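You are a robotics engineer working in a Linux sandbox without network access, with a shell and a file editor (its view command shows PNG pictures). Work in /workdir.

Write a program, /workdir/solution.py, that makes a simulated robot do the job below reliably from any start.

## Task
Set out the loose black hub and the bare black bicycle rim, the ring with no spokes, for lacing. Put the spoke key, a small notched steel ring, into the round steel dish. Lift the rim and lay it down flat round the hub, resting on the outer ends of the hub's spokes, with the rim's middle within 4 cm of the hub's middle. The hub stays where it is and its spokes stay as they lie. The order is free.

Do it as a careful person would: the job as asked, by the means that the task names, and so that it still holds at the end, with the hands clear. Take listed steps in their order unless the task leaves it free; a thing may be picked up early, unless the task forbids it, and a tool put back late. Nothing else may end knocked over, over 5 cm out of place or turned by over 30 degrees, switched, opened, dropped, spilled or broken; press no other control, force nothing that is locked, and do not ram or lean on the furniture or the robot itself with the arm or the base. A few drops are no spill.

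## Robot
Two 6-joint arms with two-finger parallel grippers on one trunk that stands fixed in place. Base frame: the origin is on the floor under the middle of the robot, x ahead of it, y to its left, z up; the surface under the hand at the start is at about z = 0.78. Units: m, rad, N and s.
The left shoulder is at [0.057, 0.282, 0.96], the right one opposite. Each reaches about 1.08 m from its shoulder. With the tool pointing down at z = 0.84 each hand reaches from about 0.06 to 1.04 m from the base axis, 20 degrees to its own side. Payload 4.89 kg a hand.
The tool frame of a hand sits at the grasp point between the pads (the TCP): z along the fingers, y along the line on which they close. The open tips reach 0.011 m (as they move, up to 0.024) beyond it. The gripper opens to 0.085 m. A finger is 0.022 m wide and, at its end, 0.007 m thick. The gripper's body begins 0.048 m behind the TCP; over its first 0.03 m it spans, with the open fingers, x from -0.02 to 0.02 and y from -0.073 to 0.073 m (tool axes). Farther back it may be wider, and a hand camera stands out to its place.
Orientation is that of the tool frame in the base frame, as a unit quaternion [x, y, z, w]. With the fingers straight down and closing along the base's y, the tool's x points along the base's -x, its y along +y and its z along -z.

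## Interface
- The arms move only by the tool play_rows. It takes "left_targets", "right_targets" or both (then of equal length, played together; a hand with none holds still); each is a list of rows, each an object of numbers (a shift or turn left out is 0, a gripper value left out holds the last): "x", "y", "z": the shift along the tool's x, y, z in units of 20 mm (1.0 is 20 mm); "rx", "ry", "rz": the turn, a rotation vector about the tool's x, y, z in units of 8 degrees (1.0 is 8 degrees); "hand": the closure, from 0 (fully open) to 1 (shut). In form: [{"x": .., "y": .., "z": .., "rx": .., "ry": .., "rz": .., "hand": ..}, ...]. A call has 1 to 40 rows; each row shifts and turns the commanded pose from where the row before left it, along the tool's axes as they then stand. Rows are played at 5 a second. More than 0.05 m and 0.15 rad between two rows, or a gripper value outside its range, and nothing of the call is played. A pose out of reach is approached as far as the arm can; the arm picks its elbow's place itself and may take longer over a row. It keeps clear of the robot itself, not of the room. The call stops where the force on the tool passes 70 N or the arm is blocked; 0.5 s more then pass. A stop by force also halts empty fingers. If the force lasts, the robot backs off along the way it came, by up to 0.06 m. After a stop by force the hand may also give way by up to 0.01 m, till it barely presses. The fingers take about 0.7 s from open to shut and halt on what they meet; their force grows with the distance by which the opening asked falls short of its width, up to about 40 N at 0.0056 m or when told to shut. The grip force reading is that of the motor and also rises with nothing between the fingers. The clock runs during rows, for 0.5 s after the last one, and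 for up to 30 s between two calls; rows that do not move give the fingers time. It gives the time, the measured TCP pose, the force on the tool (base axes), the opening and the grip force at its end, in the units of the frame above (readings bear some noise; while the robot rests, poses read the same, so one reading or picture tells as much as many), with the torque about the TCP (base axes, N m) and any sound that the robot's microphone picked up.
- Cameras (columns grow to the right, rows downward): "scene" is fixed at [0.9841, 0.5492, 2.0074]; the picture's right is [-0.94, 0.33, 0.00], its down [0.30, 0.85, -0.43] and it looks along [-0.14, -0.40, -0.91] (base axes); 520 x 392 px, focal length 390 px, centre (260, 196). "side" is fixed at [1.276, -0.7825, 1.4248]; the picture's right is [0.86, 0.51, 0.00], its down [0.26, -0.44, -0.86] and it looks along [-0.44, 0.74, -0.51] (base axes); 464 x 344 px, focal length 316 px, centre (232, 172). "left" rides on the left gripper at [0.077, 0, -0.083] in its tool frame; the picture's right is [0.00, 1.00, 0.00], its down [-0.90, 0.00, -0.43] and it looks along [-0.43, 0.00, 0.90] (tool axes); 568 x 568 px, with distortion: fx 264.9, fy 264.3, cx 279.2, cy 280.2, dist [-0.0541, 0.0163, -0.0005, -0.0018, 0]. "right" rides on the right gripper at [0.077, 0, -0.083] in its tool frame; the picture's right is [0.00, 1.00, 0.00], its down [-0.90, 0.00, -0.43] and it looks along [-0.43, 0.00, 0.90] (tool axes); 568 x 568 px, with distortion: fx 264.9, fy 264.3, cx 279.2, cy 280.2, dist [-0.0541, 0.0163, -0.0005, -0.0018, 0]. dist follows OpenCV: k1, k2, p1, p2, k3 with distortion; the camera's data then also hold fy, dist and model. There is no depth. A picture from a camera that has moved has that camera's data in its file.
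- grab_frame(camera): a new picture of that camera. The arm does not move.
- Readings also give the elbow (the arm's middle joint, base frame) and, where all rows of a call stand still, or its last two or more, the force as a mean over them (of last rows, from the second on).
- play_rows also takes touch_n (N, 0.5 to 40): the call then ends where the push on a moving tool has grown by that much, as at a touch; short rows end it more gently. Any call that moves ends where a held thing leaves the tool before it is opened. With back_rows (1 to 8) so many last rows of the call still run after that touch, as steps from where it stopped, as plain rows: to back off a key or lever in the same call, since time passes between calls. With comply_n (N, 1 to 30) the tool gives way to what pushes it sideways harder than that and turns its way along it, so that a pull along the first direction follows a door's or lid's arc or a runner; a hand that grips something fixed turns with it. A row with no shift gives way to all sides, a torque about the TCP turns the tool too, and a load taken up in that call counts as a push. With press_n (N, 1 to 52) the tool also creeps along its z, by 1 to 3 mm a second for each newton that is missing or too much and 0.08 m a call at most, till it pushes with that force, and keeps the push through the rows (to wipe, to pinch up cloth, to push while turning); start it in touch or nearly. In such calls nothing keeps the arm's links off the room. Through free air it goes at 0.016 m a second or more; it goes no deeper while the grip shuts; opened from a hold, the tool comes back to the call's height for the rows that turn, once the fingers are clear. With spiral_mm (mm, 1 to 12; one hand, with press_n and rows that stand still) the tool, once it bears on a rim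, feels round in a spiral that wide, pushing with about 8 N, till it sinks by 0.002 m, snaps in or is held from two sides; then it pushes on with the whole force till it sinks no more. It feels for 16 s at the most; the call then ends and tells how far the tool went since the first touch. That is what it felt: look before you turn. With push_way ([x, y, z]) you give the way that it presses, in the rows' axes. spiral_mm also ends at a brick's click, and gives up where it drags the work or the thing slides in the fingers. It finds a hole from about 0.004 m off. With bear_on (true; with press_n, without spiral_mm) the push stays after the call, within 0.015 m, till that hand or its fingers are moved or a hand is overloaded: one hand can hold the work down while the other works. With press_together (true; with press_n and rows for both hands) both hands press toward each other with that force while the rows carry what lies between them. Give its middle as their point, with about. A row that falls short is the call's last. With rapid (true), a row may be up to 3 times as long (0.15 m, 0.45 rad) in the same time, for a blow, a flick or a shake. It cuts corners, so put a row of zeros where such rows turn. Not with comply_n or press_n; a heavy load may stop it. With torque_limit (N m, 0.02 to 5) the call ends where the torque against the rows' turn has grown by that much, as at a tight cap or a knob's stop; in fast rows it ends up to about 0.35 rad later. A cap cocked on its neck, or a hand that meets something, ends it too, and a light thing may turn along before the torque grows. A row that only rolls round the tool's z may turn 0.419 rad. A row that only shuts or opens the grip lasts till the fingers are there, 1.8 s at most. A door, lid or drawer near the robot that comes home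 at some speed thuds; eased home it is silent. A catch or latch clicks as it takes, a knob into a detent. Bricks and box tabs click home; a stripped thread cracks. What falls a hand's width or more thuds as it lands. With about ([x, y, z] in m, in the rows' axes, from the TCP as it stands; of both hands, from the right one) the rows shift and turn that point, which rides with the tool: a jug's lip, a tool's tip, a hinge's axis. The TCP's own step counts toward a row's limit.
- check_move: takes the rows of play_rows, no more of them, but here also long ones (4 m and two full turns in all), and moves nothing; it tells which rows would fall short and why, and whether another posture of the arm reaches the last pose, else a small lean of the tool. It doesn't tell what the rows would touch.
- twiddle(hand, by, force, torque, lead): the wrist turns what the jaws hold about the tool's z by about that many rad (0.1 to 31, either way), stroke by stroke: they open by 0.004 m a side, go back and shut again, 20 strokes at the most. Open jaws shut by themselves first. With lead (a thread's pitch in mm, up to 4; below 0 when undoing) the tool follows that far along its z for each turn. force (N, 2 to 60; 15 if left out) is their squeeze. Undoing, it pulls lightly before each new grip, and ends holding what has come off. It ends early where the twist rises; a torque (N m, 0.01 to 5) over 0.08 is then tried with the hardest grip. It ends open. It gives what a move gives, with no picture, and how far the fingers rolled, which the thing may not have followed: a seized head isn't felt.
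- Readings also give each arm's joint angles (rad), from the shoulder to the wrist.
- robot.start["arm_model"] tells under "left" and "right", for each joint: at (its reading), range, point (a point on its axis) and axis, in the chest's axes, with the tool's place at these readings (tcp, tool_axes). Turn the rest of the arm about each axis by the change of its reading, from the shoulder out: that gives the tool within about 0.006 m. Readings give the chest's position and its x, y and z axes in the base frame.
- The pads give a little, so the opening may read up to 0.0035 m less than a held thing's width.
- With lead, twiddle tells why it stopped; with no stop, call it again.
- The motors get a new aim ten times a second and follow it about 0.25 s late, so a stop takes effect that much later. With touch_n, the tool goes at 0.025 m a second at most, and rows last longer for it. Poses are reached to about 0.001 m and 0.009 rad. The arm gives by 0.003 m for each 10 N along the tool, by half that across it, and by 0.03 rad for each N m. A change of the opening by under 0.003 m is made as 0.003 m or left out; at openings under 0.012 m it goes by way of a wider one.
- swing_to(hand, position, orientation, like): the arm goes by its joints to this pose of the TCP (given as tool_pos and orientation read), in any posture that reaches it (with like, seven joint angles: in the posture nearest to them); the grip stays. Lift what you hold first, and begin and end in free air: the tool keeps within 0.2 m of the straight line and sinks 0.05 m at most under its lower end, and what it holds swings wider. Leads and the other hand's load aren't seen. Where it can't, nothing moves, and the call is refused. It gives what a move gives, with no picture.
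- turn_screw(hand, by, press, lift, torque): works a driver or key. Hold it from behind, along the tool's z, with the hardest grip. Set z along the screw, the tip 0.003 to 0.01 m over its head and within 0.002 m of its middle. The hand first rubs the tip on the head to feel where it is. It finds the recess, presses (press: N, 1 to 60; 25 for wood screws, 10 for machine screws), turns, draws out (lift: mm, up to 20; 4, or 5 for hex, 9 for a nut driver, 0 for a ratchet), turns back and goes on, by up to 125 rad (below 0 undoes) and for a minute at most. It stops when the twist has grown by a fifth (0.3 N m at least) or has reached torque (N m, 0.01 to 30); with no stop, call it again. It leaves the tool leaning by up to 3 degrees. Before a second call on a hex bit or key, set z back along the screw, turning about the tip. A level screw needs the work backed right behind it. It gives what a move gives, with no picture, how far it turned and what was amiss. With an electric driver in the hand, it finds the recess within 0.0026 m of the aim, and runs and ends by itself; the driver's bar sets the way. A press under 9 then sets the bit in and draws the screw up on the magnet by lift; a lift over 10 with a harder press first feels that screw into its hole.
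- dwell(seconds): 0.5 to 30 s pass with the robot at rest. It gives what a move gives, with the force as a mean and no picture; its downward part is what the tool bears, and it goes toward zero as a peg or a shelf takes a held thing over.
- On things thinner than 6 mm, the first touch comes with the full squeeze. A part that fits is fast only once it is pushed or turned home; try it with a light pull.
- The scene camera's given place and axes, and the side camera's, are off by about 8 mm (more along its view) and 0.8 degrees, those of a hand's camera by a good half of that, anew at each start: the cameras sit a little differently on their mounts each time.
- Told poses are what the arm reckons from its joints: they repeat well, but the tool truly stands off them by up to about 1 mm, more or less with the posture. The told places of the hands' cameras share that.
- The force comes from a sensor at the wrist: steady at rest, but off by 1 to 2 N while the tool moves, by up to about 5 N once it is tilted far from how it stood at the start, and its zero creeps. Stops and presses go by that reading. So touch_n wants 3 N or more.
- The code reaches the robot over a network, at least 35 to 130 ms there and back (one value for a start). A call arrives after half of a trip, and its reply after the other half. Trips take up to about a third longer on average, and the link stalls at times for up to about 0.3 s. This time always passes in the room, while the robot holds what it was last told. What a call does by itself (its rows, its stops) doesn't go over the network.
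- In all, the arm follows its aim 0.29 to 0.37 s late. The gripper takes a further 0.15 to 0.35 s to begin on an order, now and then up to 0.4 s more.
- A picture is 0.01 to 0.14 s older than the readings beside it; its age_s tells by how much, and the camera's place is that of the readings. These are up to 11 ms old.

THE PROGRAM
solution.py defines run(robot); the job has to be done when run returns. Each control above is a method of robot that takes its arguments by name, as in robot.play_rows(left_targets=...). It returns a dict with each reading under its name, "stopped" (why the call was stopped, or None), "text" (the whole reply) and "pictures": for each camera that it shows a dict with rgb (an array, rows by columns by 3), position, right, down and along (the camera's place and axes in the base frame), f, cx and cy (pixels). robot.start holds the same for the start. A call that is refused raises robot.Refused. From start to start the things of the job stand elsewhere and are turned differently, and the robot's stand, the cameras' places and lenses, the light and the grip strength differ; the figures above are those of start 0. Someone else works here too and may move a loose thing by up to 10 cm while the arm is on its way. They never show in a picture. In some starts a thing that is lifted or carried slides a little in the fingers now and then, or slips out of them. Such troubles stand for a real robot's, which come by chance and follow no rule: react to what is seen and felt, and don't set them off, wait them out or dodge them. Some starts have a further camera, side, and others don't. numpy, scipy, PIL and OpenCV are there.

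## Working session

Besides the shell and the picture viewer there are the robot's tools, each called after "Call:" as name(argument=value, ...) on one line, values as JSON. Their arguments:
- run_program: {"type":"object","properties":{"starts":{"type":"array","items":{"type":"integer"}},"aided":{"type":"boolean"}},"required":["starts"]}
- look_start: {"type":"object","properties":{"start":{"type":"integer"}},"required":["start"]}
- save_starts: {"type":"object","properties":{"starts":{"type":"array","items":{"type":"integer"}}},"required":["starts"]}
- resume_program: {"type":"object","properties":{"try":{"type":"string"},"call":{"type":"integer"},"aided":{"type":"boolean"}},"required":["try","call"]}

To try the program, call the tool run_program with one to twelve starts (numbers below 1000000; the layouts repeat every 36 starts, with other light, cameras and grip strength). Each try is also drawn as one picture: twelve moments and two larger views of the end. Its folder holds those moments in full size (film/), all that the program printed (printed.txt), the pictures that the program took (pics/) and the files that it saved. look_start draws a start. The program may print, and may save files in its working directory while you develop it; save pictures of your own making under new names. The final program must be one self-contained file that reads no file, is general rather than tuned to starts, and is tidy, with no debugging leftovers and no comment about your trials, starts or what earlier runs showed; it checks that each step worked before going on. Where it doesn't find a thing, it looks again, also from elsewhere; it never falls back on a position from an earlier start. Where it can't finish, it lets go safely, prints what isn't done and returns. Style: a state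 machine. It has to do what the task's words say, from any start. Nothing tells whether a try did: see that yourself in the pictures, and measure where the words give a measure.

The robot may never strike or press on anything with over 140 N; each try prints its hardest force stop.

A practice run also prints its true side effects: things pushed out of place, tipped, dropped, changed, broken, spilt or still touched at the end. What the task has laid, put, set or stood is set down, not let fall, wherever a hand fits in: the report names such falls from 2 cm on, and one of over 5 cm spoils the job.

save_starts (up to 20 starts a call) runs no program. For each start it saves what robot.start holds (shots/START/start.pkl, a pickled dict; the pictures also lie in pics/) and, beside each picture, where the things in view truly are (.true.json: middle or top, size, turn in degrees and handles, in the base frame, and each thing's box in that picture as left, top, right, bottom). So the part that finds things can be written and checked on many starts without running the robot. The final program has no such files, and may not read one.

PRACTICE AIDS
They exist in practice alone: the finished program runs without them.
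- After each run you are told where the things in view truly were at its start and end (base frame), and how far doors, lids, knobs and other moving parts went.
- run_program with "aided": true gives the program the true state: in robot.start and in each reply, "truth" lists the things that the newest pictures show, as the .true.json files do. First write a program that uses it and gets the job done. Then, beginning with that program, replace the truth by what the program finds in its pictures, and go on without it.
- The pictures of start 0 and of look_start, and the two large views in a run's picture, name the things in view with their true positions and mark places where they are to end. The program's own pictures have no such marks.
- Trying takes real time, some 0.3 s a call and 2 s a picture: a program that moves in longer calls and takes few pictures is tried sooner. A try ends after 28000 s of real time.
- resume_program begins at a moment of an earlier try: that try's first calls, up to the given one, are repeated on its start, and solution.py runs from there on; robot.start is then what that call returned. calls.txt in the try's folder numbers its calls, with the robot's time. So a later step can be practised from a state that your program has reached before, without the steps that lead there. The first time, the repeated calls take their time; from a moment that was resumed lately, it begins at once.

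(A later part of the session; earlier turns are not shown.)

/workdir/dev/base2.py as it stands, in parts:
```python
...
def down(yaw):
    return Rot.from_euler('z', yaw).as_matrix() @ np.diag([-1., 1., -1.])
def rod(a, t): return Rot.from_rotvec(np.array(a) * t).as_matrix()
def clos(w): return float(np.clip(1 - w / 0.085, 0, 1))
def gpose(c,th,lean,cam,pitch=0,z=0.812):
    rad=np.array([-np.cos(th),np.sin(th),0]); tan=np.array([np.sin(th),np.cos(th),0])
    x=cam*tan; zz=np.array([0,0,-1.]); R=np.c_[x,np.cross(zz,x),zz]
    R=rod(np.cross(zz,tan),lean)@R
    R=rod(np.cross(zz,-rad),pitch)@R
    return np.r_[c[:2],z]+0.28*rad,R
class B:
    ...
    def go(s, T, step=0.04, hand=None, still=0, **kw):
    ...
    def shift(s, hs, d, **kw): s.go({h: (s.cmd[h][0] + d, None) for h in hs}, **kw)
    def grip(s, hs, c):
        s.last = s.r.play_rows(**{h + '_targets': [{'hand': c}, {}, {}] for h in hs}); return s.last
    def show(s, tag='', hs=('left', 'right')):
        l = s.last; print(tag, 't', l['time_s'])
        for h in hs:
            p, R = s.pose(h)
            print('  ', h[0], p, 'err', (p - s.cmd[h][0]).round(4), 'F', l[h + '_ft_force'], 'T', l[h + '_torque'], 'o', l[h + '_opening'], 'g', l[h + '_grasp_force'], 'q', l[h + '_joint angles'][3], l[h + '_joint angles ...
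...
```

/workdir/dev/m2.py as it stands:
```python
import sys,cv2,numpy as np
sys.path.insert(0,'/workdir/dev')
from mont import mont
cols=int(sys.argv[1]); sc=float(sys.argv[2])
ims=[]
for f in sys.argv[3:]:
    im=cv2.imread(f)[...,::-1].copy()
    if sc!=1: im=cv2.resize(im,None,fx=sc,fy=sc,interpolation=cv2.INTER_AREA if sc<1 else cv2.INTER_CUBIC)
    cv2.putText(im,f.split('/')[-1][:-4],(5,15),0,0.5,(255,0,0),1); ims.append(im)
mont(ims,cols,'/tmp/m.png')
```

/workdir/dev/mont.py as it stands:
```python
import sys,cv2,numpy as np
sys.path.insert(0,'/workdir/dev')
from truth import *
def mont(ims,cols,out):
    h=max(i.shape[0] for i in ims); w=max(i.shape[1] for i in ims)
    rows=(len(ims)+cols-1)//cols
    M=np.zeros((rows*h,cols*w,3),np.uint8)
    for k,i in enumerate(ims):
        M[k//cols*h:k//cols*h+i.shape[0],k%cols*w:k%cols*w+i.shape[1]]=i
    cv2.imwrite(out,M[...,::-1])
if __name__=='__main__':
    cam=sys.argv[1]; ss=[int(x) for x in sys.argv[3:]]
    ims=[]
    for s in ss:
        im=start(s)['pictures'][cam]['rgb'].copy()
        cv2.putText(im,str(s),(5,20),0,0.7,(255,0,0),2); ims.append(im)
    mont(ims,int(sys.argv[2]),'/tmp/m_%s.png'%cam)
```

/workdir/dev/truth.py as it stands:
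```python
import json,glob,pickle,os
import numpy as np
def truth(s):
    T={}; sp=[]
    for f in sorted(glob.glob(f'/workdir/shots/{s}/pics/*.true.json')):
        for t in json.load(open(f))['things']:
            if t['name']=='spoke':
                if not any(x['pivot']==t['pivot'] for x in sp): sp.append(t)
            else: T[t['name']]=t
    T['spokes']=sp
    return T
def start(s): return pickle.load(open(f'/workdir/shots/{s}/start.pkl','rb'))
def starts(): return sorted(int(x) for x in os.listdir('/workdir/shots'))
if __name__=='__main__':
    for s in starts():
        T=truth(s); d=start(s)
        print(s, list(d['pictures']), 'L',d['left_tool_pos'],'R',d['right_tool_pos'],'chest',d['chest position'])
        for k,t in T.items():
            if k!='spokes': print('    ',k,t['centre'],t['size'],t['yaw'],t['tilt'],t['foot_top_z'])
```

View /tmp/m.png

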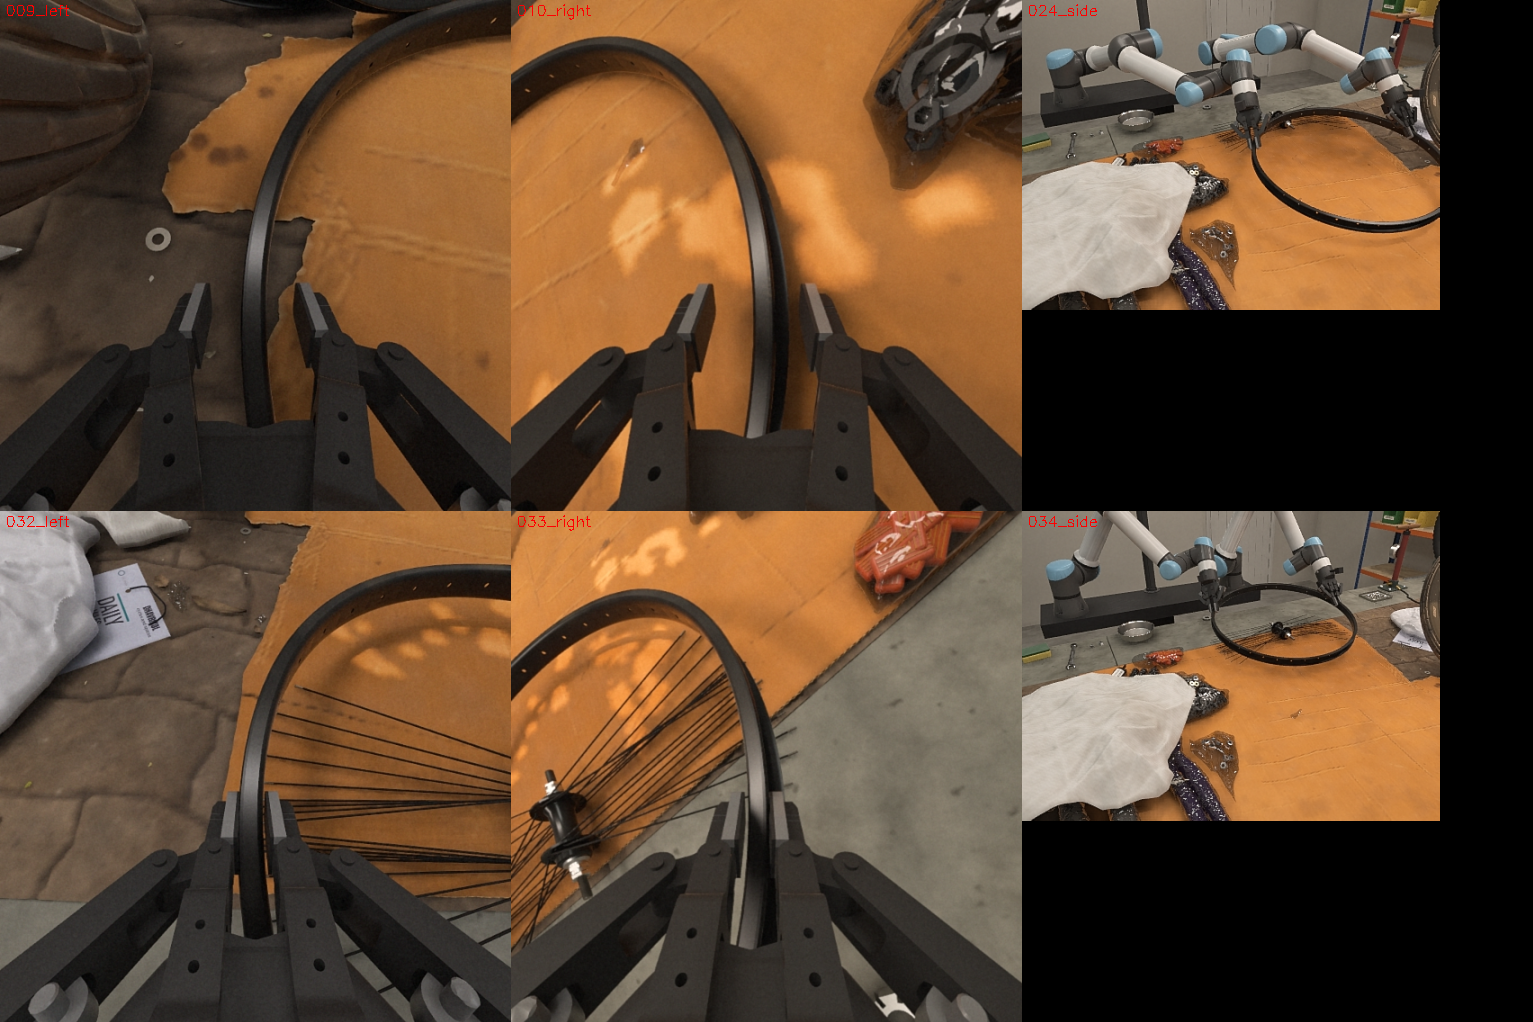

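```bash
cd /workdir
cat dev/base2.py > solution.py; cat >> solution.py <<'E'
J=[0,1,3,4,5,6]
def rod2(a,t):
    K=np.array([[0,-a[2],a[1]],[a[2],0,-a[0]],[-a[1],a[0],0]]); return np.eye(3)+np.sin(t)*K+(1-np.cos(t))*K@K
class Kin:
    def __init__(s,st,h):
        m=st['arm_model'][h]; c=np.array(st['chest position'])
        s.q0=np.array(m['at'])[J]; s.P=np.array(m['point'])[J]+c; A=np.array(m['axis'])[J]; s.A=A/np.linalg.norm(A,axis=1)[:,None]
        s.tcp=np.array(m['tcp'])+c; s.R=np.array(m['tool_axes']).T; s.rng=np.array(m['range'])[J]
    def fk(s,q):
        R=np.eye(3); t=np.zeros(3); P=[];A=[]
        for i in range(6):
            P.append(R@s.P[i]+t); A.append(R@s.A[i])
            Q=rod2(s.A[i],q[i]-s.q0[i]); t=t+R@(s.P[i]-Q@s.P[i]); R=R@Q
        return R@s.tcp+t,R@s.R,np.array(P),np.array(A)
    def ik(s,p,R,q=None,it=40):
        q=s.q0.copy() if q is None else q.copy()
        for k in range(it):
            t,Q,P,A=s.fk(q); e=np.r_[p-t,0.3*Rot.from_matrix(R@Q.T).as_rotvec()]
            if np.linalg.norm(e)<2e-4: return q
            Jm=np.vstack([np.cross(A,t-P).T,0.3*A.T])
            d=Jm.T@np.linalg.solve(Jm@Jm.T+1e-4*np.eye(6),e); d*=min(1,0.4/np.abs(d).max()); q+=d
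            q[2]=max(q[2],0.03)
        return None
import sys
def run(robot):
    sys.stdout = open('log.txt', 'w')
    try: run2(robot)
    finally: sys.stdout.close(); sys.stdout = sys.__stdout__
def run2(robot):
    b = B(robot); H = ('left', 'right'); r = np.radians
    T = {}; frames = []
    def look(*cams, tag=''):
        for c in cams:
            f = robot.grab_frame(camera=c)
            frames.append((tag, c, f['pictures'][c], [t for t in f['truth'] if t['name'] != 'spoke'], dict(b.last, truth=None)))
            note(f)
    def note(f):
        for t in f['truth']:
            n = t['name']
            if n == 'spoke': continue
            c = np.array(t['centre'])
            if n in T and np.linalg.norm(T[n] - c) > 0.0025: print('   MOVED', b.last['time_s'], n, T[n], '->', c, 'tilt', t['tilt'], 'yaw', t['yaw'])
            T[n] = c
    note(robot.start)
    def cam_at(target, yaw, z):
        R = down(yaw); return np.r_[target, z] - R[:, 0] * 0.077 * 0.3, R
    b.go({'left': cam_at([0.48, 0.33], r(-60), 0.98), 'right': cam_at([0.48, -0.22], r(-60), 0.98)}); look(*H, tag='c0')
    b.go({'left': cam_at([0.48, 0.33], r(30), 1.05), 'right': cam_at([0.48, -0.22], r(30), 1.05)}); look(*H, tag='c1')
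    b.go({'left': cam_at([0.48, 0.33], r(120), 1.0), 'right': cam_at([0.48, -0.22], r(120), 1.0)}); look(*H, tag='c2')
    b.go({'left': ([0.55, 0.30, 1.15], down(0)), 'right': ([0.5, -0.2, 1.15], down(0))}); look(*H, 'scene', tag='survey')
    b.go({'left': ([0.85, 0.30, 1.2], rod([0, 1, 0], -r(22)) @ down(0))}); look('left', tag='rimview')
    hub = T['spoked rear hub']
    b.go({'left': ([hub[0] + 0.09, hub[1], 1.0], down(0))}); look('left', tag='hubview')
    b.go({'left': ([0.45, 0.6, 1.1], down(0))})
    h = 'right'
    for attempt in range(3):
        for z in (0.95, 0.86, 0.86):
            key = T['spoke key'].copy(); hub = T['spoked rear hub']; dish = T['steel parts dish']
            v = (dish - key)[:2]; yaw = np.arctan2(v[1], v[0]) if np.linalg.norm(v) < 0.16 else (-0.35 if np.linalg.norm((key - hub)[:2]) < 0.2 else 0)
            yaw = (yaw + np.pi / 2) % np.pi - np.pi / 2
            b.go({h: ([key[0], key[1], z], down(yaw))}, hand=clos(0.058)); look(h, tag='key%.2f' % z)
            if z < 0.9 and np.linalg.norm(key - T['spoke key']) < 0.003: break
        b.go({h: ([key[0], key[1], 0.8045], None)}, step=0.005, touch_n=5); look(h, tag='keydown')
        b.grip([h], 1.0); b.show('key shut', [h])
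        if np.linalg.norm((key - hub)[:2]) < 0.2:
            b.shift([h], np.array([0, 0, 0.003])); b.shift([h], np.array([-0.025, 0.008, 0]), step=0.01)
        b.go({h: ([*b.cmd[h][0][:2], 0.862], None)}, step=0.02); b.show('key up', [h]); look(h, tag='keyup')
        dish = T['steel parts dish']
        b.go({h: ([dish[0], dish[1], 0.862], None)}, step=0.03); b.show('key over', [h]); look(h, tag='keyover')
        if b.last[h + '_opening'] < 0.03:
            print('LOST KEY'); b.go({h: ([0.5, 0.0, 1.1], down(0))}, hand=0); look(h, 'scene', tag='lost'); continue
        dish = T['steel parts dish']
        b.go({h: ([dish[0], dish[1], 0.862], None)}, step=0.03)
        b.go({h: ([dish[0], dish[1], 0.80], None)}, step=0.004, touch_n=3); b.show('key set', [h])
        b.grip([h], clos(0.055)); b.shift([h], np.array([0, 0, 0.15])); look(h, tag='keydone')
        break
    b.go({'left': ([0.6, 0.45, 1.0], down(r(90))), 'right': ([0.6, -0.15, 1.0], down(r(90)))}, hand=clos(0.045))
    b.go({'left': ([0.7, 0.55, 1.0], rod([0,1,0], -0.5) @ down(r(165))), 'right': ([0.7, -0.1, 1.0], rod([0,1,0], -0.5) @ down(r(150)))}); look('scene', tag='pre')
    K = {h: Kin(robot.start, h) for h in H}
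    for attempt in range(3):
        rim = T['bicycle rim'].copy(); opts = {}
        for h, sg, ths, pits, q6 in (('left', 1, range(86, 100, 2), (0,), 2.8), ('right', -1, range(44, 92, 2), (0, 10, 20), -2.2)):
            q = np.array([-0.3 * sg, 1.2, 0.8, 2.7, 1.5, q6]); opts[h] = []
            for pit in pits:
                for th in ths:
                    g = gpose(rim, sg * r(th), sg * r(45), sg, r(pit), 0.812 + pit * 0.00025)
                    s = K[h].ik(*g, q)
                    if s is not None and s[2] > 0.28: opts[h].append((th, pit, g))
        if not all(opts.values()): print('UNREACHABLE'); break
        a, c = min(((a, c) for a in opts['left'] for c in opts['right']), key=lambda o: abs(178 - o[0][0] - o[1][0]) + 0.3 * o[1][1] + 0.05 * o[0][0])
        print('grips', a[:2], c[:2]); G = {'left': a[2], 'right': c[2]}
        b.go({h: (G[h][0] + [0, 0, 0.06], G[h][1]) for h in H}); b.show('over'); look(*H, 'scene', tag='rimover')
        if np.linalg.norm(rim - T['bicycle rim']) > 0.003: continue
        b.go(G, step=0.006, touch_n=6); b.show('down'); look(*H, tag='rimdown')
        b.grip(H, 1.0); b.show('shut')
        b.shift(H, np.array([0, 0, 0.085]), step=0.012); b.show('lift'); b.rim(); look(*H, tag='rimup')
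        d = T['spoked rear hub'] - rim; d[2] = 0
        b.shift(H, d, step=0.02); b.show('carry'); b.rim(); look(*H, 'scene', tag='rimcarried')
        b.shift(H, np.array([0, 0, -0.07]), step=0.005, touch_n=8); b.show('lower'); b.rim()
        for i in range(4):
            b.shift(H, np.array([0, 0, -0.003]), step=0.002, still=2); b.show('lower')
        b.grip(H, clos(0.04)); b.show('open'); b.rim()
        b.shift(H, np.array([0, 0, 0.15]), step=0.02); look(*H, tag='rimdone')
        break
    hub = T['spoked rear hub']
    b.go({'left': ([0.6, 0.55, 1.1], down(r(90))), 'right': ([0.5, -0.2, 1.1], down(r(90)))}, hand=0)
    b.go({'left': ([hub[0] - 0.02, hub[1], 1.25], rod([0, 1, 0], -r(0)) @ down(0))}); look('left', 'scene', tag='final')
    pickle.dump(frames, open('frames.pkl', 'wb'))
E
```

```text
(no output)
```

Call:
run_program(starts=[1,2,5,12,15,20], aided=true)

```text
start 1: the program crashed; ended at 56 s after 43 calls; force stops 1, the hardest at 85 N; side effects: bolt bag is still touched; picture: runs/005_start1/film.png
truly, at the start (base frame, m): spoke key middle [0.385, -0.066, 0.784], turned 33.0 degrees; steel parts dish middle [0.377, -0.213, 0.801], turned 35.0 degrees; bicycle rim middle [1.046, 0.296, 0.799], turned -87.0 degrees; spoked rear hub middle [0.637, 0.34, 0.812], turned -90.0 degrees; reflector bag middle [0.632, -0.164, 0.811], turned -90.0 degrees; spoke middle [0.546, 0.472, 0.805], turned to 61.4 degrees (shut -132.0, open 132.0); spoke middle [0.622, 0.479, 0.809], turned to 80.2 degrees (shut -132.0, open 132.0); spoke middle [0.559, 0.217, 0.808], turned to -102.4 degrees (shut -132.0, open 132.0); spoke middle [0.653, 0.483, 0.808], turned to 69.9 degrees (shut -132.0, open 132.0); spoke middle [0.619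, 0.492, 0.804], turned to 38.1 degrees (shut -132.0, open 132.0); spoke middle [0.561, 0.487, 0.798], turned to 17.8 degrees (shut -132.0, open 132.0); spoke middle [0.622, 0.201, 0.809], turned to -80.5 degrees (shut -132.0, open 132.0); spoke middle [0.569, 0.199, 0.805], turned to -60.9 degrees (shut -132.0, open 132.0); spoke middle [0.653, 0.205, 0.809], turned to -90.7 degrees (shut -132.0, open 132.0); spoke middle [0.616, 0.495, 0.796], turned to -5.2 degrees (shut -132.0, open 132.0); spoke middle [0.611, 0.474, 0.787], turned to -89.2 degrees (shut -132.0, open 132.0)
truly, at the end (base frame, m): spoke key middle [0.377, -0.213, 0.798], turned 33.0 degrees; steel parts dish middle [0.377, -0.213, 0.801], turned 35.0 degrees; bicycle rim middle [1.046, 0.296, 0.799], turned -87.0 degrees; spoked rear hub middle [0.637, 0.34, 0.812], turned -90.0 degrees; cardboard sheet middle [1.093, 0.041, 0.782], turned -90.0 degrees; steel washer middle [1.091, 0.642, 0.781], turned -90.0 degrees; film scrap middle [1.078, 0.102, 0.785], turned -90.0 degrees; clamp bag middle [0.927, -0.136, 0.816], turned -90.0 degrees; thin green bag middle [1.153, -0.166, 0.807], turned -90.0 degrees; bolt bag middle [0.881, -0.172, 0.838]; tiny beige leaf middle [1.303, 0.658, 0.781], turned -90.0 degrees; tiny yellow leaf middle [1.318, 0.57, 0.781], turned -90.0 degrees; purple wrapped fork middle [1.197, -0.258, 0.806], turned -91.0 degrees; printed hang tag middle [0.887, 0.866, 0.78], turned -90.0 degrees; spoke middle [0.715, 0.205, 0.808], turned to -70.7 degrees (shut -132.0, open 132.0); spoke middle [0.701, 0.19, 0.802], turned to -27.8 degrees (shut -132.0, open 132.0)
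truly, parts that move: spoke turns from -132 (shut) to 132 (open) degrees: 61.4 at the start, 61.4 to 61.4 on the way, 61.4 at the end; spoke turns from -132 (shut) to 132 (open) degrees: 80.2 at the start, 80.2 to 80.2 on the way, 80.2 at the end; spoke turns from -132 (shut) to 132 (open) degrees: -102.4 at the start, -102.4 to -102.4 on the way, -102.4 at the end; spoke turns from -132 (shut) to 132 (open) degrees: 69.9 at the start, 69.9 to 69.9 on the way, 69.9 at the end; spoke turns from -132 (shut) to 132 (open) degrees: 38.1 at the start, 38.1 to 38.1 on the way, 38.1 at the end; spoke turns from -132 (shut) to 132 (open) degrees: 17.8 at the start, 17.8 to 17.8 on the way, 17.8 at the end; spoke turns from -132 (shut) to 132 (open) degrees: -80.5 at the start, -80.5 to -80.5 on the way, -80.5 at the end; spoke turns from -132 (shut) to 132 (open) degrees: -60.9 at the start, -60.9 to -60.9 on the way, -60.9 at the end
Traceback (most recent call last):
  File "solution.py", line 78, in run
    try: run2(robot)
         ~~~~^^^^^^^
  File "solution.py", line 145, in run2
    b.go(G, step=0.006, touch_n=6); b.show('down'); look(*H, tag='rimdown')
                                                    ~~~~^^^^^^^^^^^^^^^^^^^
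  File "solution.py", line 87, in look
    note(f)
    ~~~~^^^
  File "solution.py", line 93, in note
    if n in T and np.linalg.norm(T[n] - c) > 0.0025: print('   MOVED', b.last['time_s'], n, T[n], '->', c, 'tilt', t['tilt'], 'yaw', t['yaw'])
                                                                                                                   ~^^^^^^^^
KeyError: 'tilt'

start 2: the program crashed; ended at 78 s after 69 calls; force stops 0; side effects: bolt bag is still touched; picture: runs/005_start2/film.png
truly, at the start (base frame, m): spoke key middle [0.432, 0.125, 0.784], turned -32.0 degrees; steel parts dish middle [0.428, -0.28, 0.801], turned -98.0 degrees; bicycle rim middle [1.046, 0.196, 0.799], turned -87.0 degrees; spoked rear hub middle [0.637, 0.24, 0.812], turned -90.0 degrees; reflector bag middle [0.632, -0.264, 0.811], turned -90.0 degrees; spoke middle [0.559, 0.117, 0.808], turned to -102.4 degrees (shut -132.0, open 132.0); green parts bag middle [0.837, -0.23, 0.811], turned -90.0 degrees; spoke middle [0.546, 0.372, 0.805], turned to 61.4 degrees (shut -132.0, open 132.0); spoke middle [0.569, 0.099, 0.805], turned to -60.9 degrees (shut -132.0, open 132.0); bolt bag middle [0.875, -0.272, 0.835], turned -90.0 degrees; spoke middle [0.622, 0.101, 0.809], turned to -80.5 degrees (shut -132.0, open 132.0); spoke middle [0.561, 0.387, 0.798], turned to 17.8 degrees (shut -132.0, open 132.0); spoke middle [0.579, 0.087, 0.798], turned to -17.8 degrees (shut -132.0, open 132.0); spoke middle [0.622, 0.379, 0.809], turned to 80.2 degrees (shut -132.0, open 132.0); wrapped seat post middle [0.833, -0.311, 0.796], turned -90.0 degrees; spoke middle [0.618, 0.088, 0.804], turned to -38.4 degrees (shut -132.0, open 132.0)
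truly, at the end (base frame, m): spoke key middle [0.423, -0.094, 0.784], turned 54.0 degrees; steel parts dish middle [0.428, -0.28, 0.801], turned -98.0 degrees; bicycle rim middle [1.046, 0.196, 0.799], turned -87.0 degrees; spoked rear hub middle [0.637, 0.24, 0.812], turned -90.0 degrees; tiny beige leaf middle [1.02, 0.501, 0.781], turned -90.0 degrees; cardboard sheet middle [1.093, -0.059, 0.782], turned -90.0 degrees; steel washer middle [1.091, 0.542, 0.781], turned -90.0 degrees; film scrap middle [1.078, 0.002, 0.785], turned -90.0 degrees; large brown leaf middle [0.921, 0.572, 0.782], turned -90.0 degrees; clamp bag middle [0.927, -0.236, 0.816], turned -90.0 degrees; thin green bag middle [1.153, -0.266, 0.807], turned -90.0 degrees; green parts bag middle [0.837, -0.23, 0.811], turned -90.0 degrees; bolt bag middle [0.88, -0.272, 0.837]; tiny yellow leaf middle [1.318, 0.47, 0.781], turned -90.0 degrees; wrapped seat post middle [0.833, -0.311, 0.796], turned -90.0 degrees; purple wrapped fork middle [1.197, -0.358, 0.806], turned -91.0 degrees
truly, parts that move: spoke turns from -132 (shut) to 132 (open) degrees: -102.4 at the start, -102.4 to -102.4 on the way, -102.4 at the end; spoke turns from -132 (shut) to 132 (open) degrees: 61.4 at the start, 61.4 to 61.4 on the way, 61.4 at the end; spoke turns from -132 (shut) to 132 (open) degrees: -60.9 at the start, -60.9 to -60.9 on the way, -60.9 at the end; spoke turns from -132 (shut) to 132 (open) degrees: -80.5 at the start, -80.5 to -80.5 on the way, -80.5 at the end; spoke turns from -132 (shut) to 132 (open) degrees: 17.8 at the start, 17.8 to 17.8 on the way, 17.8 at the end; spoke turns from -132 (shut) to 132 (open) degrees: -17.8 at the start, -17.8 to -17.8 on the way, -17.8 at the end;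 spoke turns from -132 (shut) to 132 (open) degrees: 80.2 at the start, 80.2 to 80.2 on the way, 80.2 at the end; spoke turns from -132 (shut) to 132 (open) degrees: -38.4 at the start, -38.4 to -38.4 on the way, -38.4 at the end
Traceback (most recent call last):
  File "solution.py", line 78, in run
    try: run2(robot)
         ~~~~^^^^^^^
  File "solution.py", line 145, in run2
    b.go(G, step=0.006, touch_n=6); b.show('down'); look(*H, tag='rimdown')
                                                    ~~~~^^^^^^^^^^^^^^^^^^^
  File "solution.py", line 87, in look
    note(f)
    ~~~~^^^
  File "solution.py", line 93, in note
    if n in T and np.linalg.norm(T[n] - c) > 0.0025: print('   MOVED', b.last['time_s'], n, T[n], '->', c, 'tilt', t['tilt'], 'yaw', t['yaw'])
                                                                                                                   ~^^^^^^^^
KeyError: 'tilt'

start 5: the program crashed; ended at 79 s after 69 calls; force stops 0; side effects: bolt bag is still touched; picture: runs/005_start5/film.png
truly, at the start (base frame, m): spoke key middle [0.407, 0.118, 0.784], turned 162.0 degrees; steel parts dish middle [0.384, -0.154, 0.801], turned -43.0 degrees; bicycle rim middle [0.996, 0.246, 0.799], turned -87.0 degrees; spoked rear hub middle [0.587, 0.29, 0.812], turned -90.0 degrees; spoke middle [0.572, 0.429, 0.809], turned to 80.2 degrees (shut -132.0, open 132.0); reflector bag middle [0.583, -0.214, 0.811], turned -90.0 degrees; spoke middle [0.603, 0.433, 0.808], turned to 69.9 degrees (shut -132.0, open 132.0); spoke middle [0.569, 0.442, 0.804], turned to 38.1 degrees (shut -132.0, open 132.0); spoke middle [0.496, 0.422, 0.805], turned to 61.4 degrees (shut -132.0, open 132.0); spoke middle [0.607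, 0.444, 0.802], turned to 27.3 degrees (shut -132.0, open 132.0); spoke middle [0.511, 0.438, 0.798], turned to 17.8 degrees (shut -132.0, open 132.0); spoke middle [0.566, 0.446, 0.796], turned to -5.2 degrees (shut -132.0, open 132.0); spoke middle [0.564, 0.438, 0.79], turned to -48.1 degrees (shut -132.0, open 132.0); spoke middle [0.531, 0.441, 0.791], turned to -25.9 degrees (shut -132.0, open 132.0); spoke middle [0.61, 0.445, 0.794], turned to -16.0 degrees (shut -132.0, open 132.0); spoke middle [0.561, 0.424, 0.787], turned to -89.2 degrees (shut -132.0, open 132.0)
truly, at the end (base frame, m): spoke key middle [0.378, 0.053, 0.784], turned 135.0 degrees; steel parts dish middle [0.384, -0.154, 0.801], turned -43.0 degrees; bicycle rim middle [0.996, 0.246, 0.799], turned -87.0 degrees; spoked rear hub middle [0.587, 0.29, 0.812], turned -90.0 degrees; tiny beige leaf middle [0.97, 0.552, 0.781], turned -90.0 degrees; cardboard sheet middle [1.043, -0.008, 0.782], turned -90.0 degrees; steel washer middle [1.04, 0.592, 0.781], turned -90.0 degrees; film scrap middle [1.028, 0.052, 0.785], turned -90.0 degrees; large brown leaf middle [0.871, 0.622, 0.782], turned -90.0 degrees; clamp bag middle [0.885, -0.185, 0.805]; thin green bag middle [1.103, -0.216, 0.807], turned -90.0 degrees; green parts bag middle [0.787, -0.185, 0.801]; bolt bag middle [0.83, -0.222, 0.835]; tiny beige leaf middle [1.253, 0.608, 0.781], turned -90.0 degrees; tiny yellow leaf middle [1.268, 0.52, 0.781], turned -90.0 degrees; wrapped seat post middle [0.783, -0.26, 0.796], turned -90.0 degrees
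truly, parts that move: spoke turns from -132 (shut) to 132 (open) degrees: 80.2 at the start, 80.2 to 80.2 on the way, 80.2 at the end; spoke turns from -132 (shut) to 132 (open) degrees: 69.9 at the start, 69.9 to 69.9 on the way, 69.9 at the end; spoke turns from -132 (shut) to 132 (open) degrees: 38.1 at the start, 38.1 to 38.1 on the way, 38.1 at the end; spoke turns from -132 (shut) to 132 (open) degrees: 61.4 at the start, 61.4 to 61.4 on the way, 61.4 at the end; spoke turns from -132 (shut) to 132 (open) degrees: 27.3 at the start, 27.3 to 27.3 on the way, 27.3 at the end; spoke turns from -132 (shut) to 132 (open) degrees: 17.8 at the start, 17.8 to 17.8 on the way, 17.8 at the end; spoke turns from -132 (shut) to 132 (open) degrees: -5.2 at the start, -5.2 to -5.2 on the way, -5.2 at the end; spoke turns from -132 (shut) to 132 (open) degrees: -48.1 at the start, -48.1 to -48.1 on the way, -48.1 at the end
Traceback (most recent call last):
  File "solution.py", line 78, in run
    try: run2(robot)
         ~~~~^^^^^^^
  File "solution.py", line 145, in run2
    b.go(G, step=0.006, touch_n=6); b.show('down'); look(*H, tag='rimdown')
                                                    ~~~~^^^^^^^^^^^^^^^^^^^
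  File "solution.py", line 87, in look
    note(f)
    ~~~~^^^
  File "solution.py", line 93, in note
    if n in T and np.linalg.norm(T[n] - c) > 0.0025: print('   MOVED', b.last['time_s'], n, T[n], '->', c, 'tilt', t['tilt'], 'yaw', t['yaw'])
                                                                                                                   ~^^^^^^^^
KeyError: 'tilt'

start 12: the program ran to its end; ended at 109 s after 87 calls; force stops 0; side effects: none; picture: runs/005_start12/film.png
truly, at the start (base frame, m): spoke key middle [0.55, 0.186, 0.784], turned -107.0 degrees; steel parts dish middle [0.387, -0.177, 0.801], turned 39.0 degrees; bicycle rim middle [1.046, 0.246, 0.799], turned -87.0 degrees; spoked rear hub middle [0.637, 0.29, 0.812], turned -90.0 degrees; spoke middle [0.546, 0.422, 0.805], turned to 61.4 degrees (shut -132.0, open 132.0); spoke middle [0.561, 0.437, 0.798], turned to 17.8 degrees (shut -132.0, open 132.0); spoke middle [0.622, 0.429, 0.809], turned to 80.2 degrees (shut -132.0, open 132.0); spoke middle [0.619, 0.442, 0.804], turned to 38.1 degrees (shut -132.0, open 132.0); spoke middle [0.582, 0.441, 0.791], turned to -25.9 degrees (shut -132.0, open 132.0); spoke middle [0.653, 0.433, 0.808], turned to 69.9 degrees (shut -132.0, open 132.0); spoke middle [0.601, 0.431, 0.788], turned to -68.9 degrees (shut -132.0, open 132.0); spoke middle [0.616, 0.445, 0.796], turned to -5.2 degrees (shut -132.0, open 132.0); spoke middle [0.611, 0.424, 0.787], turned to -89.2 degrees (shut -132.0, open 132.0); spoke middle [0.614, 0.438, 0.79], turned to -48.1 degrees (shut -132.0, open 132.0); reflector bag middle [0.632, -0.214, 0.811], turned -90.0 degrees; spoke middle [0.657, 0.444, 0.802], turned to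 27.3 degrees (shut -132.0, open 132.0)
truly, at the end (base frame, m): spoke key middle [0.387, -0.178, 0.798], turned -111.0 degrees; steel parts dish middle [0.387, -0.177, 0.801], turned 39.0 degrees; bicycle rim middle [0.638, 0.289, 0.802], turned -87.0 degrees; spoked rear hub middle [0.637, 0.29, 0.813], turned -90.0 degrees; reflector bag middle [0.632, -0.214, 0.811], turned -90.0 degrees; rear axle nut middle [0.37, -0.39, 0.784], turned -90.0 degrees; front axle nut middle [0.38, -0.425, 0.784], turned -90.0 degrees; spanner middle [0.43, -0.5, 0.784], turned -8.0 degrees
truly, parts that move: spoke turns from -132 (shut) to 132 (open) degrees: 61.4 at the start, 61.4 to 61.4 on the way, 61.4 at the end; spoke turns from -132 (shut) to 132 (open) degrees: 17.8 at the start, 17.8 to 17.8 on the way, 17.8 at the end; spoke turns from -132 (shut) to 132 (open) degrees: 80.2 at the start, 80.2 to 80.2 on the way, 80.2 at the end; spoke turns from -132 (shut) to 132 (open) degrees: 38.1 at the start, 38.1 to 38.1 on the way, 38.1 at the end; spoke turns from -132 (shut) to 132 (open) degrees: -25.9 at the start, -25.9 to -25.9 on the way, -25.9 at the end; spoke turns from -132 (shut) to 132 (open) degrees: 69.9 at the start, 69.9 to 69.9 on the way, 69.9 at the end; spoke turns from -132 (shut) to 132 (open) degrees: -68.9 at the start, -68.9 to -68.9 on the way, -68.9 at the end; spoke turns from -132 (shut) to 132 (open) degrees: -5.2 at the start, -5.2 to -5.2 on the way, -5.2 at the end

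start 15: the program ran to its end; ended at 86 s after 69 calls; force stops 0; side effects: none; picture: runs/005_start15/film.png
truly, at the start (base frame, m): spoke key middle [0.576, -0.099, 0.784], turned 123.0 degrees; steel parts dish middle [0.438, -0.135, 0.801], turned -172.0 degrees; bicycle rim middle [1.096, 0.296, 0.799], turned -87.0 degrees; spoked rear hub middle [0.687, 0.34, 0.812], turned -90.0 degrees; spoke middle [0.609, 0.217, 0.808], turned to -102.4 degrees (shut -132.0, open 132.0); reflector bag middle [0.683, -0.164, 0.811], turned -90.0 degrees; spoke middle [0.619, 0.199, 0.805], turned to -60.9 degrees (shut -132.0, open 132.0); spoke middle [0.596, 0.472, 0.805], turned to 61.4 degrees (shut -132.0, open 132.0); spoke middle [0.629, 0.188, 0.798], turned to -17.8 degrees (shut -132.0, open 132.0); spoke middle [0.672, 0.201, 0.809], turned to -80.5 degrees (shut -132.0, open 132.0); spoke middle [0.668, 0.188, 0.804], turned to -38.4 degrees (shut -132.0, open 132.0); spoke middle [0.639, 0.188, 0.791], turned to 25.7 degrees (shut -132.0, open 132.0); spoke middle [0.611, 0.488, 0.798], turned to 17.8 degrees (shut -132.0, open 132.0); spoke middle [0.652, 0.198, 0.788], turned to 68.6 degrees (shut -132.0, open 132.0); spoke middle [0.664, 0.184, 0.796], turned to 4.9 degrees (shut -132.0, open 132.0); spoke middle [0.703, 0.205, 0.809], turned to -90.7 degrees (shut -132.0, open 132.0)
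truly, at the end (base frame, m): spoke key middle [0.438, -0.135, 0.798], turned 123.0 degrees; steel parts dish middle [0.438, -0.135, 0.801], turned -172.0 degrees; bicycle rim middle [0.689, 0.34, 0.802], turned -87.0 degrees; spoked rear hub middle [0.687, 0.34, 0.813], turned -90.0 degrees; reflector bag middle [0.683, -0.164, 0.811], turned -90.0 degrees; rear axle nut middle [0.42, -0.34, 0.784], turned -90.0 degrees; front axle nut middle [0.43, -0.375, 0.784], turned -90.0 degrees; spanner middle [0.48, -0.45, 0.784], turned -8.0 degrees
truly, parts that move: spoke turns from -132 (shut) to 132 (open) degrees: -102.4 at the start, -102.4 to -102.4 on the way, -102.4 at the end; spoke turns from -132 (shut) to 132 (open) degrees: -60.9 at the start, -60.9 to -60.9 on the way, -60.9 at the end; spoke turns from -132 (shut) to 132 (open) degrees: 61.4 at the start, 61.4 to 61.4 on the way, 61.4 at the end; spoke turns from -132 (shut) to 132 (open) degrees: -17.8 at the start, -17.8 to -17.8 on the way, -17.8 at the end; spoke turns from -132 (shut) to 132 (open) degrees: -80.5 at the start, -80.5 to -80.5 on the way, -80.5 at the end; spoke turns from -132 (shut) to 132 (open) degrees: -38.4 at the start, -38.4 to -38.4 on the way, -38.4 at the end; spoke turns from -132 (shut) to 132 (open) degrees: 25.7 at the start, 25.3 to 25.7 on the way, 25.3 at the end; spoke turns from -132 (shut) to 132 (open) degrees: 17.8 at the start, 17.7 to 17.8 on the way, 17.7 at the end

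start 20: the program crashed; ended at 54 s after 43 calls; force stops 0; side effects: bolt bag is still touched; picture: runs/005_start20/film.png
truly, at the start (base frame, m): spoke key middle [0.475, -0.118, 0.784], turned -38.0 degrees; steel parts dish middle [0.357, -0.152, 0.801], turned -89.0 degrees; bicycle rim middle [1.046, 0.196, 0.799], turned -87.0 degrees; spoked rear hub middle [0.637, 0.24, 0.812], turned -90.0 degrees; spoke middle [0.622, 0.379, 0.809], turned to 80.2 degrees (shut -132.0, open 132.0); spoke middle [0.653, 0.383, 0.808], turned to 69.9 degrees (shut -132.0, open 132.0); spoke middle [0.731, 0.361, 0.809], turned to 91.8 degrees (shut -132.0, open 132.0); spoke middle [0.619, 0.392, 0.804], turned to 38.1 degrees (shut -132.0, open 132.0); spoke middle [0.657, 0.394, 0.802], turned to 27.3 degrees (shut -132.0, open 132.0); spoke middle [0.714, 0.382, 0.806], turned to 49.3 degrees (shut -132.0, open 132.0); spoke middle [0.546, 0.372, 0.805], turned to 61.4 degrees (shut -132.0, open 132.0); spoke middle [0.616, 0.396, 0.796], turned to -5.2 degrees (shut -132.0, open 132.0); spoke middle [0.611, 0.374, 0.787], turned to -89.2 degrees (shut -132.0, open 132.0); spoke middle [0.653, 0.105, 0.809], turned to -90.7 degrees (shut -132.0, open 132.0); spoke middle [0.66, 0.395, 0.794], turned to -16.0 degrees (shut -132.0, open 132.0); spoke middle [0.675, 0.378, 0.787], turned to -79.1 degrees (shut -132.0, open 132.0)
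truly, at the end (base frame, m): spoke key middle [0.356, -0.151, 0.798], turned -38.0 degrees; steel parts dish middle [0.357, -0.152, 0.801], turned -89.0 degrees; bicycle rim middle [1.046, 0.196, 0.799], turned -87.0 degrees; spoked rear hub middle [0.637, 0.24, 0.812], turned -90.0 degrees; tiny beige leaf middle [1.02, 0.502, 0.781], turned -90.0 degrees; cardboard sheet middle [1.093, -0.058, 0.782], turned -90.0 degrees; steel washer middle [1.09, 0.542, 0.781], turned -90.0 degrees; film scrap middle [1.078, 0.002, 0.785], turned -90.0 degrees; large brown leaf middle [0.921, 0.572, 0.782], turned -90.0 degrees; clamp bag middle [0.927, -0.235, 0.816], turned -90.0 degrees; thin green bag middle [1.153, -0.266, 0.807], turned -90.0 degrees; green parts bag middle [0.837, -0.23, 0.811], turned -90.0 degrees; bolt bag middle [0.881, -0.271, 0.837]; tiny beige leaf middle [1.303, 0.558, 0.781], turned -90.0 degrees; tiny yellow leaf middle [1.318, 0.47, 0.781], turned -90.0 degrees; purple wrapped fork middle [1.197, -0.358, 0.806], turned -91.0 degrees
truly, parts that move: spoke turns from -132 (shut) to 132 (open) degrees: 80.2 at the start, 80.2 to 80.2 on the way, 80.2 at the end; spoke turns from -132 (shut) to 132 (open) degrees: 69.9 at the start, 69.9 to 69.9 on the way, 69.9 at the end; spoke turns from -132 (shut) to 132 (open) degrees: 91.8 at the start, 91.8 to 91.8 on the way, 91.8 at the end; spoke turns from -132 (shut) to 132 (open) degrees: 38.1 at the start, 38.1 to 38.1 on the way, 38.1 at the end; spoke turns from -132 (shut) to 132 (open) degrees: 27.3 at the start, 27.3 to 27.3 on the way, 27.3 at the end; spoke turns from -132 (shut) to 132 (open) degrees: 49.3 at the start, 49.3 to 49.3 on the way, 49.3 at the end; spoke turns from -132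 (shut) to 132 (open) degrees: 61.4 at the start, 61.4 to 61.4 on the way, 61.4 at the end; spoke turns from -132 (shut) to 132 (open) degrees: -5.2 at the start, -5.2 to -5.2 on the way, -5.2 at the end
Traceback (most recent call last):
  File "solution.py", line 78, in run
    try: run2(robot)
         ~~~~^^^^^^^
  File "solution.py", line 145, in run2
    b.go(G, step=0.006, touch_n=6); b.show('down'); look(*H, tag='rimdown')
                                                    ~~~~^^^^^^^^^^^^^^^^^^^
  File "solution.py", line 87, in look
    note(f)
    ~~~~^^^
  File "solution.py", line 93, in note
    if n in T and np.linalg.norm(T[n] - c) > 0.0025: print('   MOVED', b.last['time_s'], n, T[n], '->', c, 'tilt', t['tilt'], 'yaw', t['yaw'])
                                                                                                                   ~^^^^^^^^
KeyError: 'tilt'
```

```bash
cd /workdir/runs; for s in 1 2 5 12 15; do echo == $s; grep -E "MOVED|STOP|LOST|grips|  rim " 005_start$s/log.txt | cut -c1-200 | grep -v "MOVED.*bicycle"; done; ls 005_start1/film
```

```text
== 1
   MOVED 32.9 spoke key [ 0.385 -0.066  0.784] -> [ 0.385 -0.066  0.842] tilt 0 yaw 33.0
   MOVED 34.8 spoke key [ 0.385 -0.066  0.842] -> [ 0.376 -0.213  0.842] tilt 0 yaw 33.0
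STOP stopped in row 14 (right hand): the force on the tool changed by as much as was asked; the commanded pose now lies on the row's line, as far along as the tool got
   MOVED 42.5 spoke key [ 0.376 -0.213  0.842] -> [ 0.377 -0.213  0.798] tilt 0 yaw 33.0
grips (96, 0) (82, 10)
STOP stopped in row 10 (left hand): the force on the tool passed its limit at 85 N (the readings are from after the stop); the commanded pose is now the measured one
   MOVED 51.9 film scrap [0.934 0.727 0.783] -> [1.078 0.102 0.785] tilt 0 yaw -90.0
   MOVED 51.9 film scrap [1.078 0.102 0.785] -> [0.934 0.727 0.783] tilt 0 yaw -90.0
   MOVED 51.9 film scrap [0.934 0.727 0.783] -> [1.078 0.102 0.785] tilt 0 yaw -90.0
   MOVED 51.9 film scrap [1.078 0.102 0.785] -> [0.934 0.727 0.783] tilt 0 yaw -90.0
   MOVED 56.2 film scrap [0.934 0.727 0.783] -> [1.078 0.102 0.785] tilt 0 yaw -90.0
== 2
   MOVED 31.6 spoke key [0.432 0.125 0.784] -> [0.432 0.125 0.842] tilt 0 yaw -32.0
STOP stopped in row 10 (right hand): the held thing left the tool; the commanded pose is now the measured one
   MOVED 34.0 spoke key [0.432 0.125 0.842] -> [ 0.431 -0.048  0.793] tilt 177 yaw -71.0
LOST KEY
   MOVED 36.3 spoke key [ 0.431 -0.048  0.793] -> [ 0.435 -0.045  0.784] tilt 180 yaw -79.0
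STOP stopped in row 3 (right hand): the held thing left the tool; the commanded pose is now the measured one
   MOVED 45.6 spoke key [ 0.435 -0.045  0.784] -> [ 0.424 -0.092  0.787] tilt 7 yaw 55.0
   MOVED 47.9 spoke key [ 0.424 -0.092  0.787] -> [ 0.424 -0.094  0.784] tilt 0 yaw 55.0
   MOVED 47.9 black wrapped seat post [ 0.79  -0.432  0.798] -> [ 0.804 -0.407  0.798] tilt 0 yaw -90.0
LOST KEY
STOP stopped in row 3 (right hand): the held thing left the tool; the commanded pose is now the measured one
   MOVED 62.4 black wrapped seat post [ 0.804 -0.407  0.798] -> [ 0.79  -0.432  0.798] tilt 0 yaw -90.0
   MOVED 62.4 black wrapped seat post [ 0.79  -0.432  0.798] -> [ 0.804 -0.407  0.798] tilt 0 yaw -90.0
LOST KEY
grips (88, 0) (90, 0)
   MOVED 74.5 film scrap [0.934 0.627 0.783] -> [1.078 0.002 0.785] tilt 0 yaw -90.0
== 5
   MOVED 28.7 spoke key [0.407 0.118 0.784] -> [0.392 0.053 0.784] tilt 0 yaw 136.0
LOST KEY
STOP stopped in row 3 (right hand): the held thing left the tool; the commanded pose is now the measured one
   MOVED 47.2 spoke key [0.392 0.053 0.784] -> [0.379 0.053 0.785] tilt 1 yaw 138.0
LOST KEY
STOP stopped in row 3 (right hand): the held thing left the tool; the commanded pose is now the measured one
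LOST KEY
grips (88, 0) (90, 0)
== 12
   MOVED 28.8 spoke key [0.55  0.186 0.784] -> [0.466 0.194 0.784] tilt 0 yaw -108.0
LOST KEY
   MOVED 53.1 spoke key [0.466 0.194 0.784] -> [0.441 0.201 0.842] tilt 0 yaw -111.0
   MOVED 56.5 spoke key [0.441 0.201 0.842] -> [ 0.387 -0.178  0.841] tilt 0 yaw -111.0
STOP stopped in row 13 (right hand): the force on the tool changed by as much as was asked; the commanded pose now lies on the row's line, as far along as the tool got
   MOVED 63.9 spoke key [ 0.387 -0.178  0.841] -> [ 0.387 -0.178  0.798] tilt 0 yaw -111.0
grips (92, 0) (86, 0)
   MOVED 77.0 tiny beige leaf [1.02  0.551 0.781] -> [1.303 0.608 0.781] tilt 0 yaw -90.0
   MOVED 77.0 tiny beige leaf [1.303 0.608 0.781] -> [1.02  0.551 0.781] tilt 0 yaw -90.0
   MOVED 77.0 tiny beige leaf [1.02  0.551 0.781] -> [1.303 0.608 0.781] tilt 0 yaw -90.0
      rim [1.047, 0.243, 0.875] yaw -87.0 tilt 1 [0.85, 0.9]
      rim [0.638, 0.29, 0.883] yaw -87.0 tilt 0 [0.866, 0.9]
      rim [0.638, 0.289, 0.813] yaw -87.0 tilt 0 [0.796, 0.831]
      rim [0.638, 0.289, 0.802] yaw -87.0 tilt 1 [0.783, 0.821]
== 15
   MOVED 31.9 spoke key [ 0.576 -0.099  0.784] -> [ 0.575 -0.099  0.842] tilt 0 yaw 123.0
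   MOVED 33.7 spoke key [ 0.575 -0.099  0.842] -> [ 0.438 -0.135  0.842] tilt 0 yaw 123.0
STOP stopped in row 13 (right hand): the force on the tool changed by as much as was asked; the commanded pose now lies on the row's line, as far along as the tool got
   MOVED 41.2 spoke key [ 0.438 -0.135  0.842] -> [ 0.438 -0.135  0.798] tilt 0 yaw 123.0
grips (92, 0) (70, 20)
   MOVED 54.5 tiny beige leaf [1.07  0.602 0.781] -> [1.353 0.658 0.781] tilt 0 yaw -90.0
   MOVED 54.5 tiny beige leaf [1.353 0.658 0.781] -> [1.07  0.602 0.781] tilt 0 yaw -90.0
   MOVED 54.5 tiny beige leaf [1.07  0.602 0.781] -> [1.353 0.658 0.781] tilt 0 yaw -90.0
      rim [1.098, 0.294, 0.873] yaw -87.0 tilt 2 [0.844, 0.901]
      rim [0.688, 0.339, 0.881] yaw -87.0 tilt 2 [0.853, 0.909]
      rim [0.688, 0.339, 0.811] yaw -87.0 tilt 2 [0.783, 0.838]
      rim [0.689, 0.34, 0.802] yaw -87.0 tilt 1 [0.783, 0.821]
00_0s.png
01_6s.png
02_14s.png
03_14s.png
04_22s.png
05_30s.png
06_35s.png
07_41s.png
08_46s.png
09_49s.png
10_52s.png
11_56s.png
```

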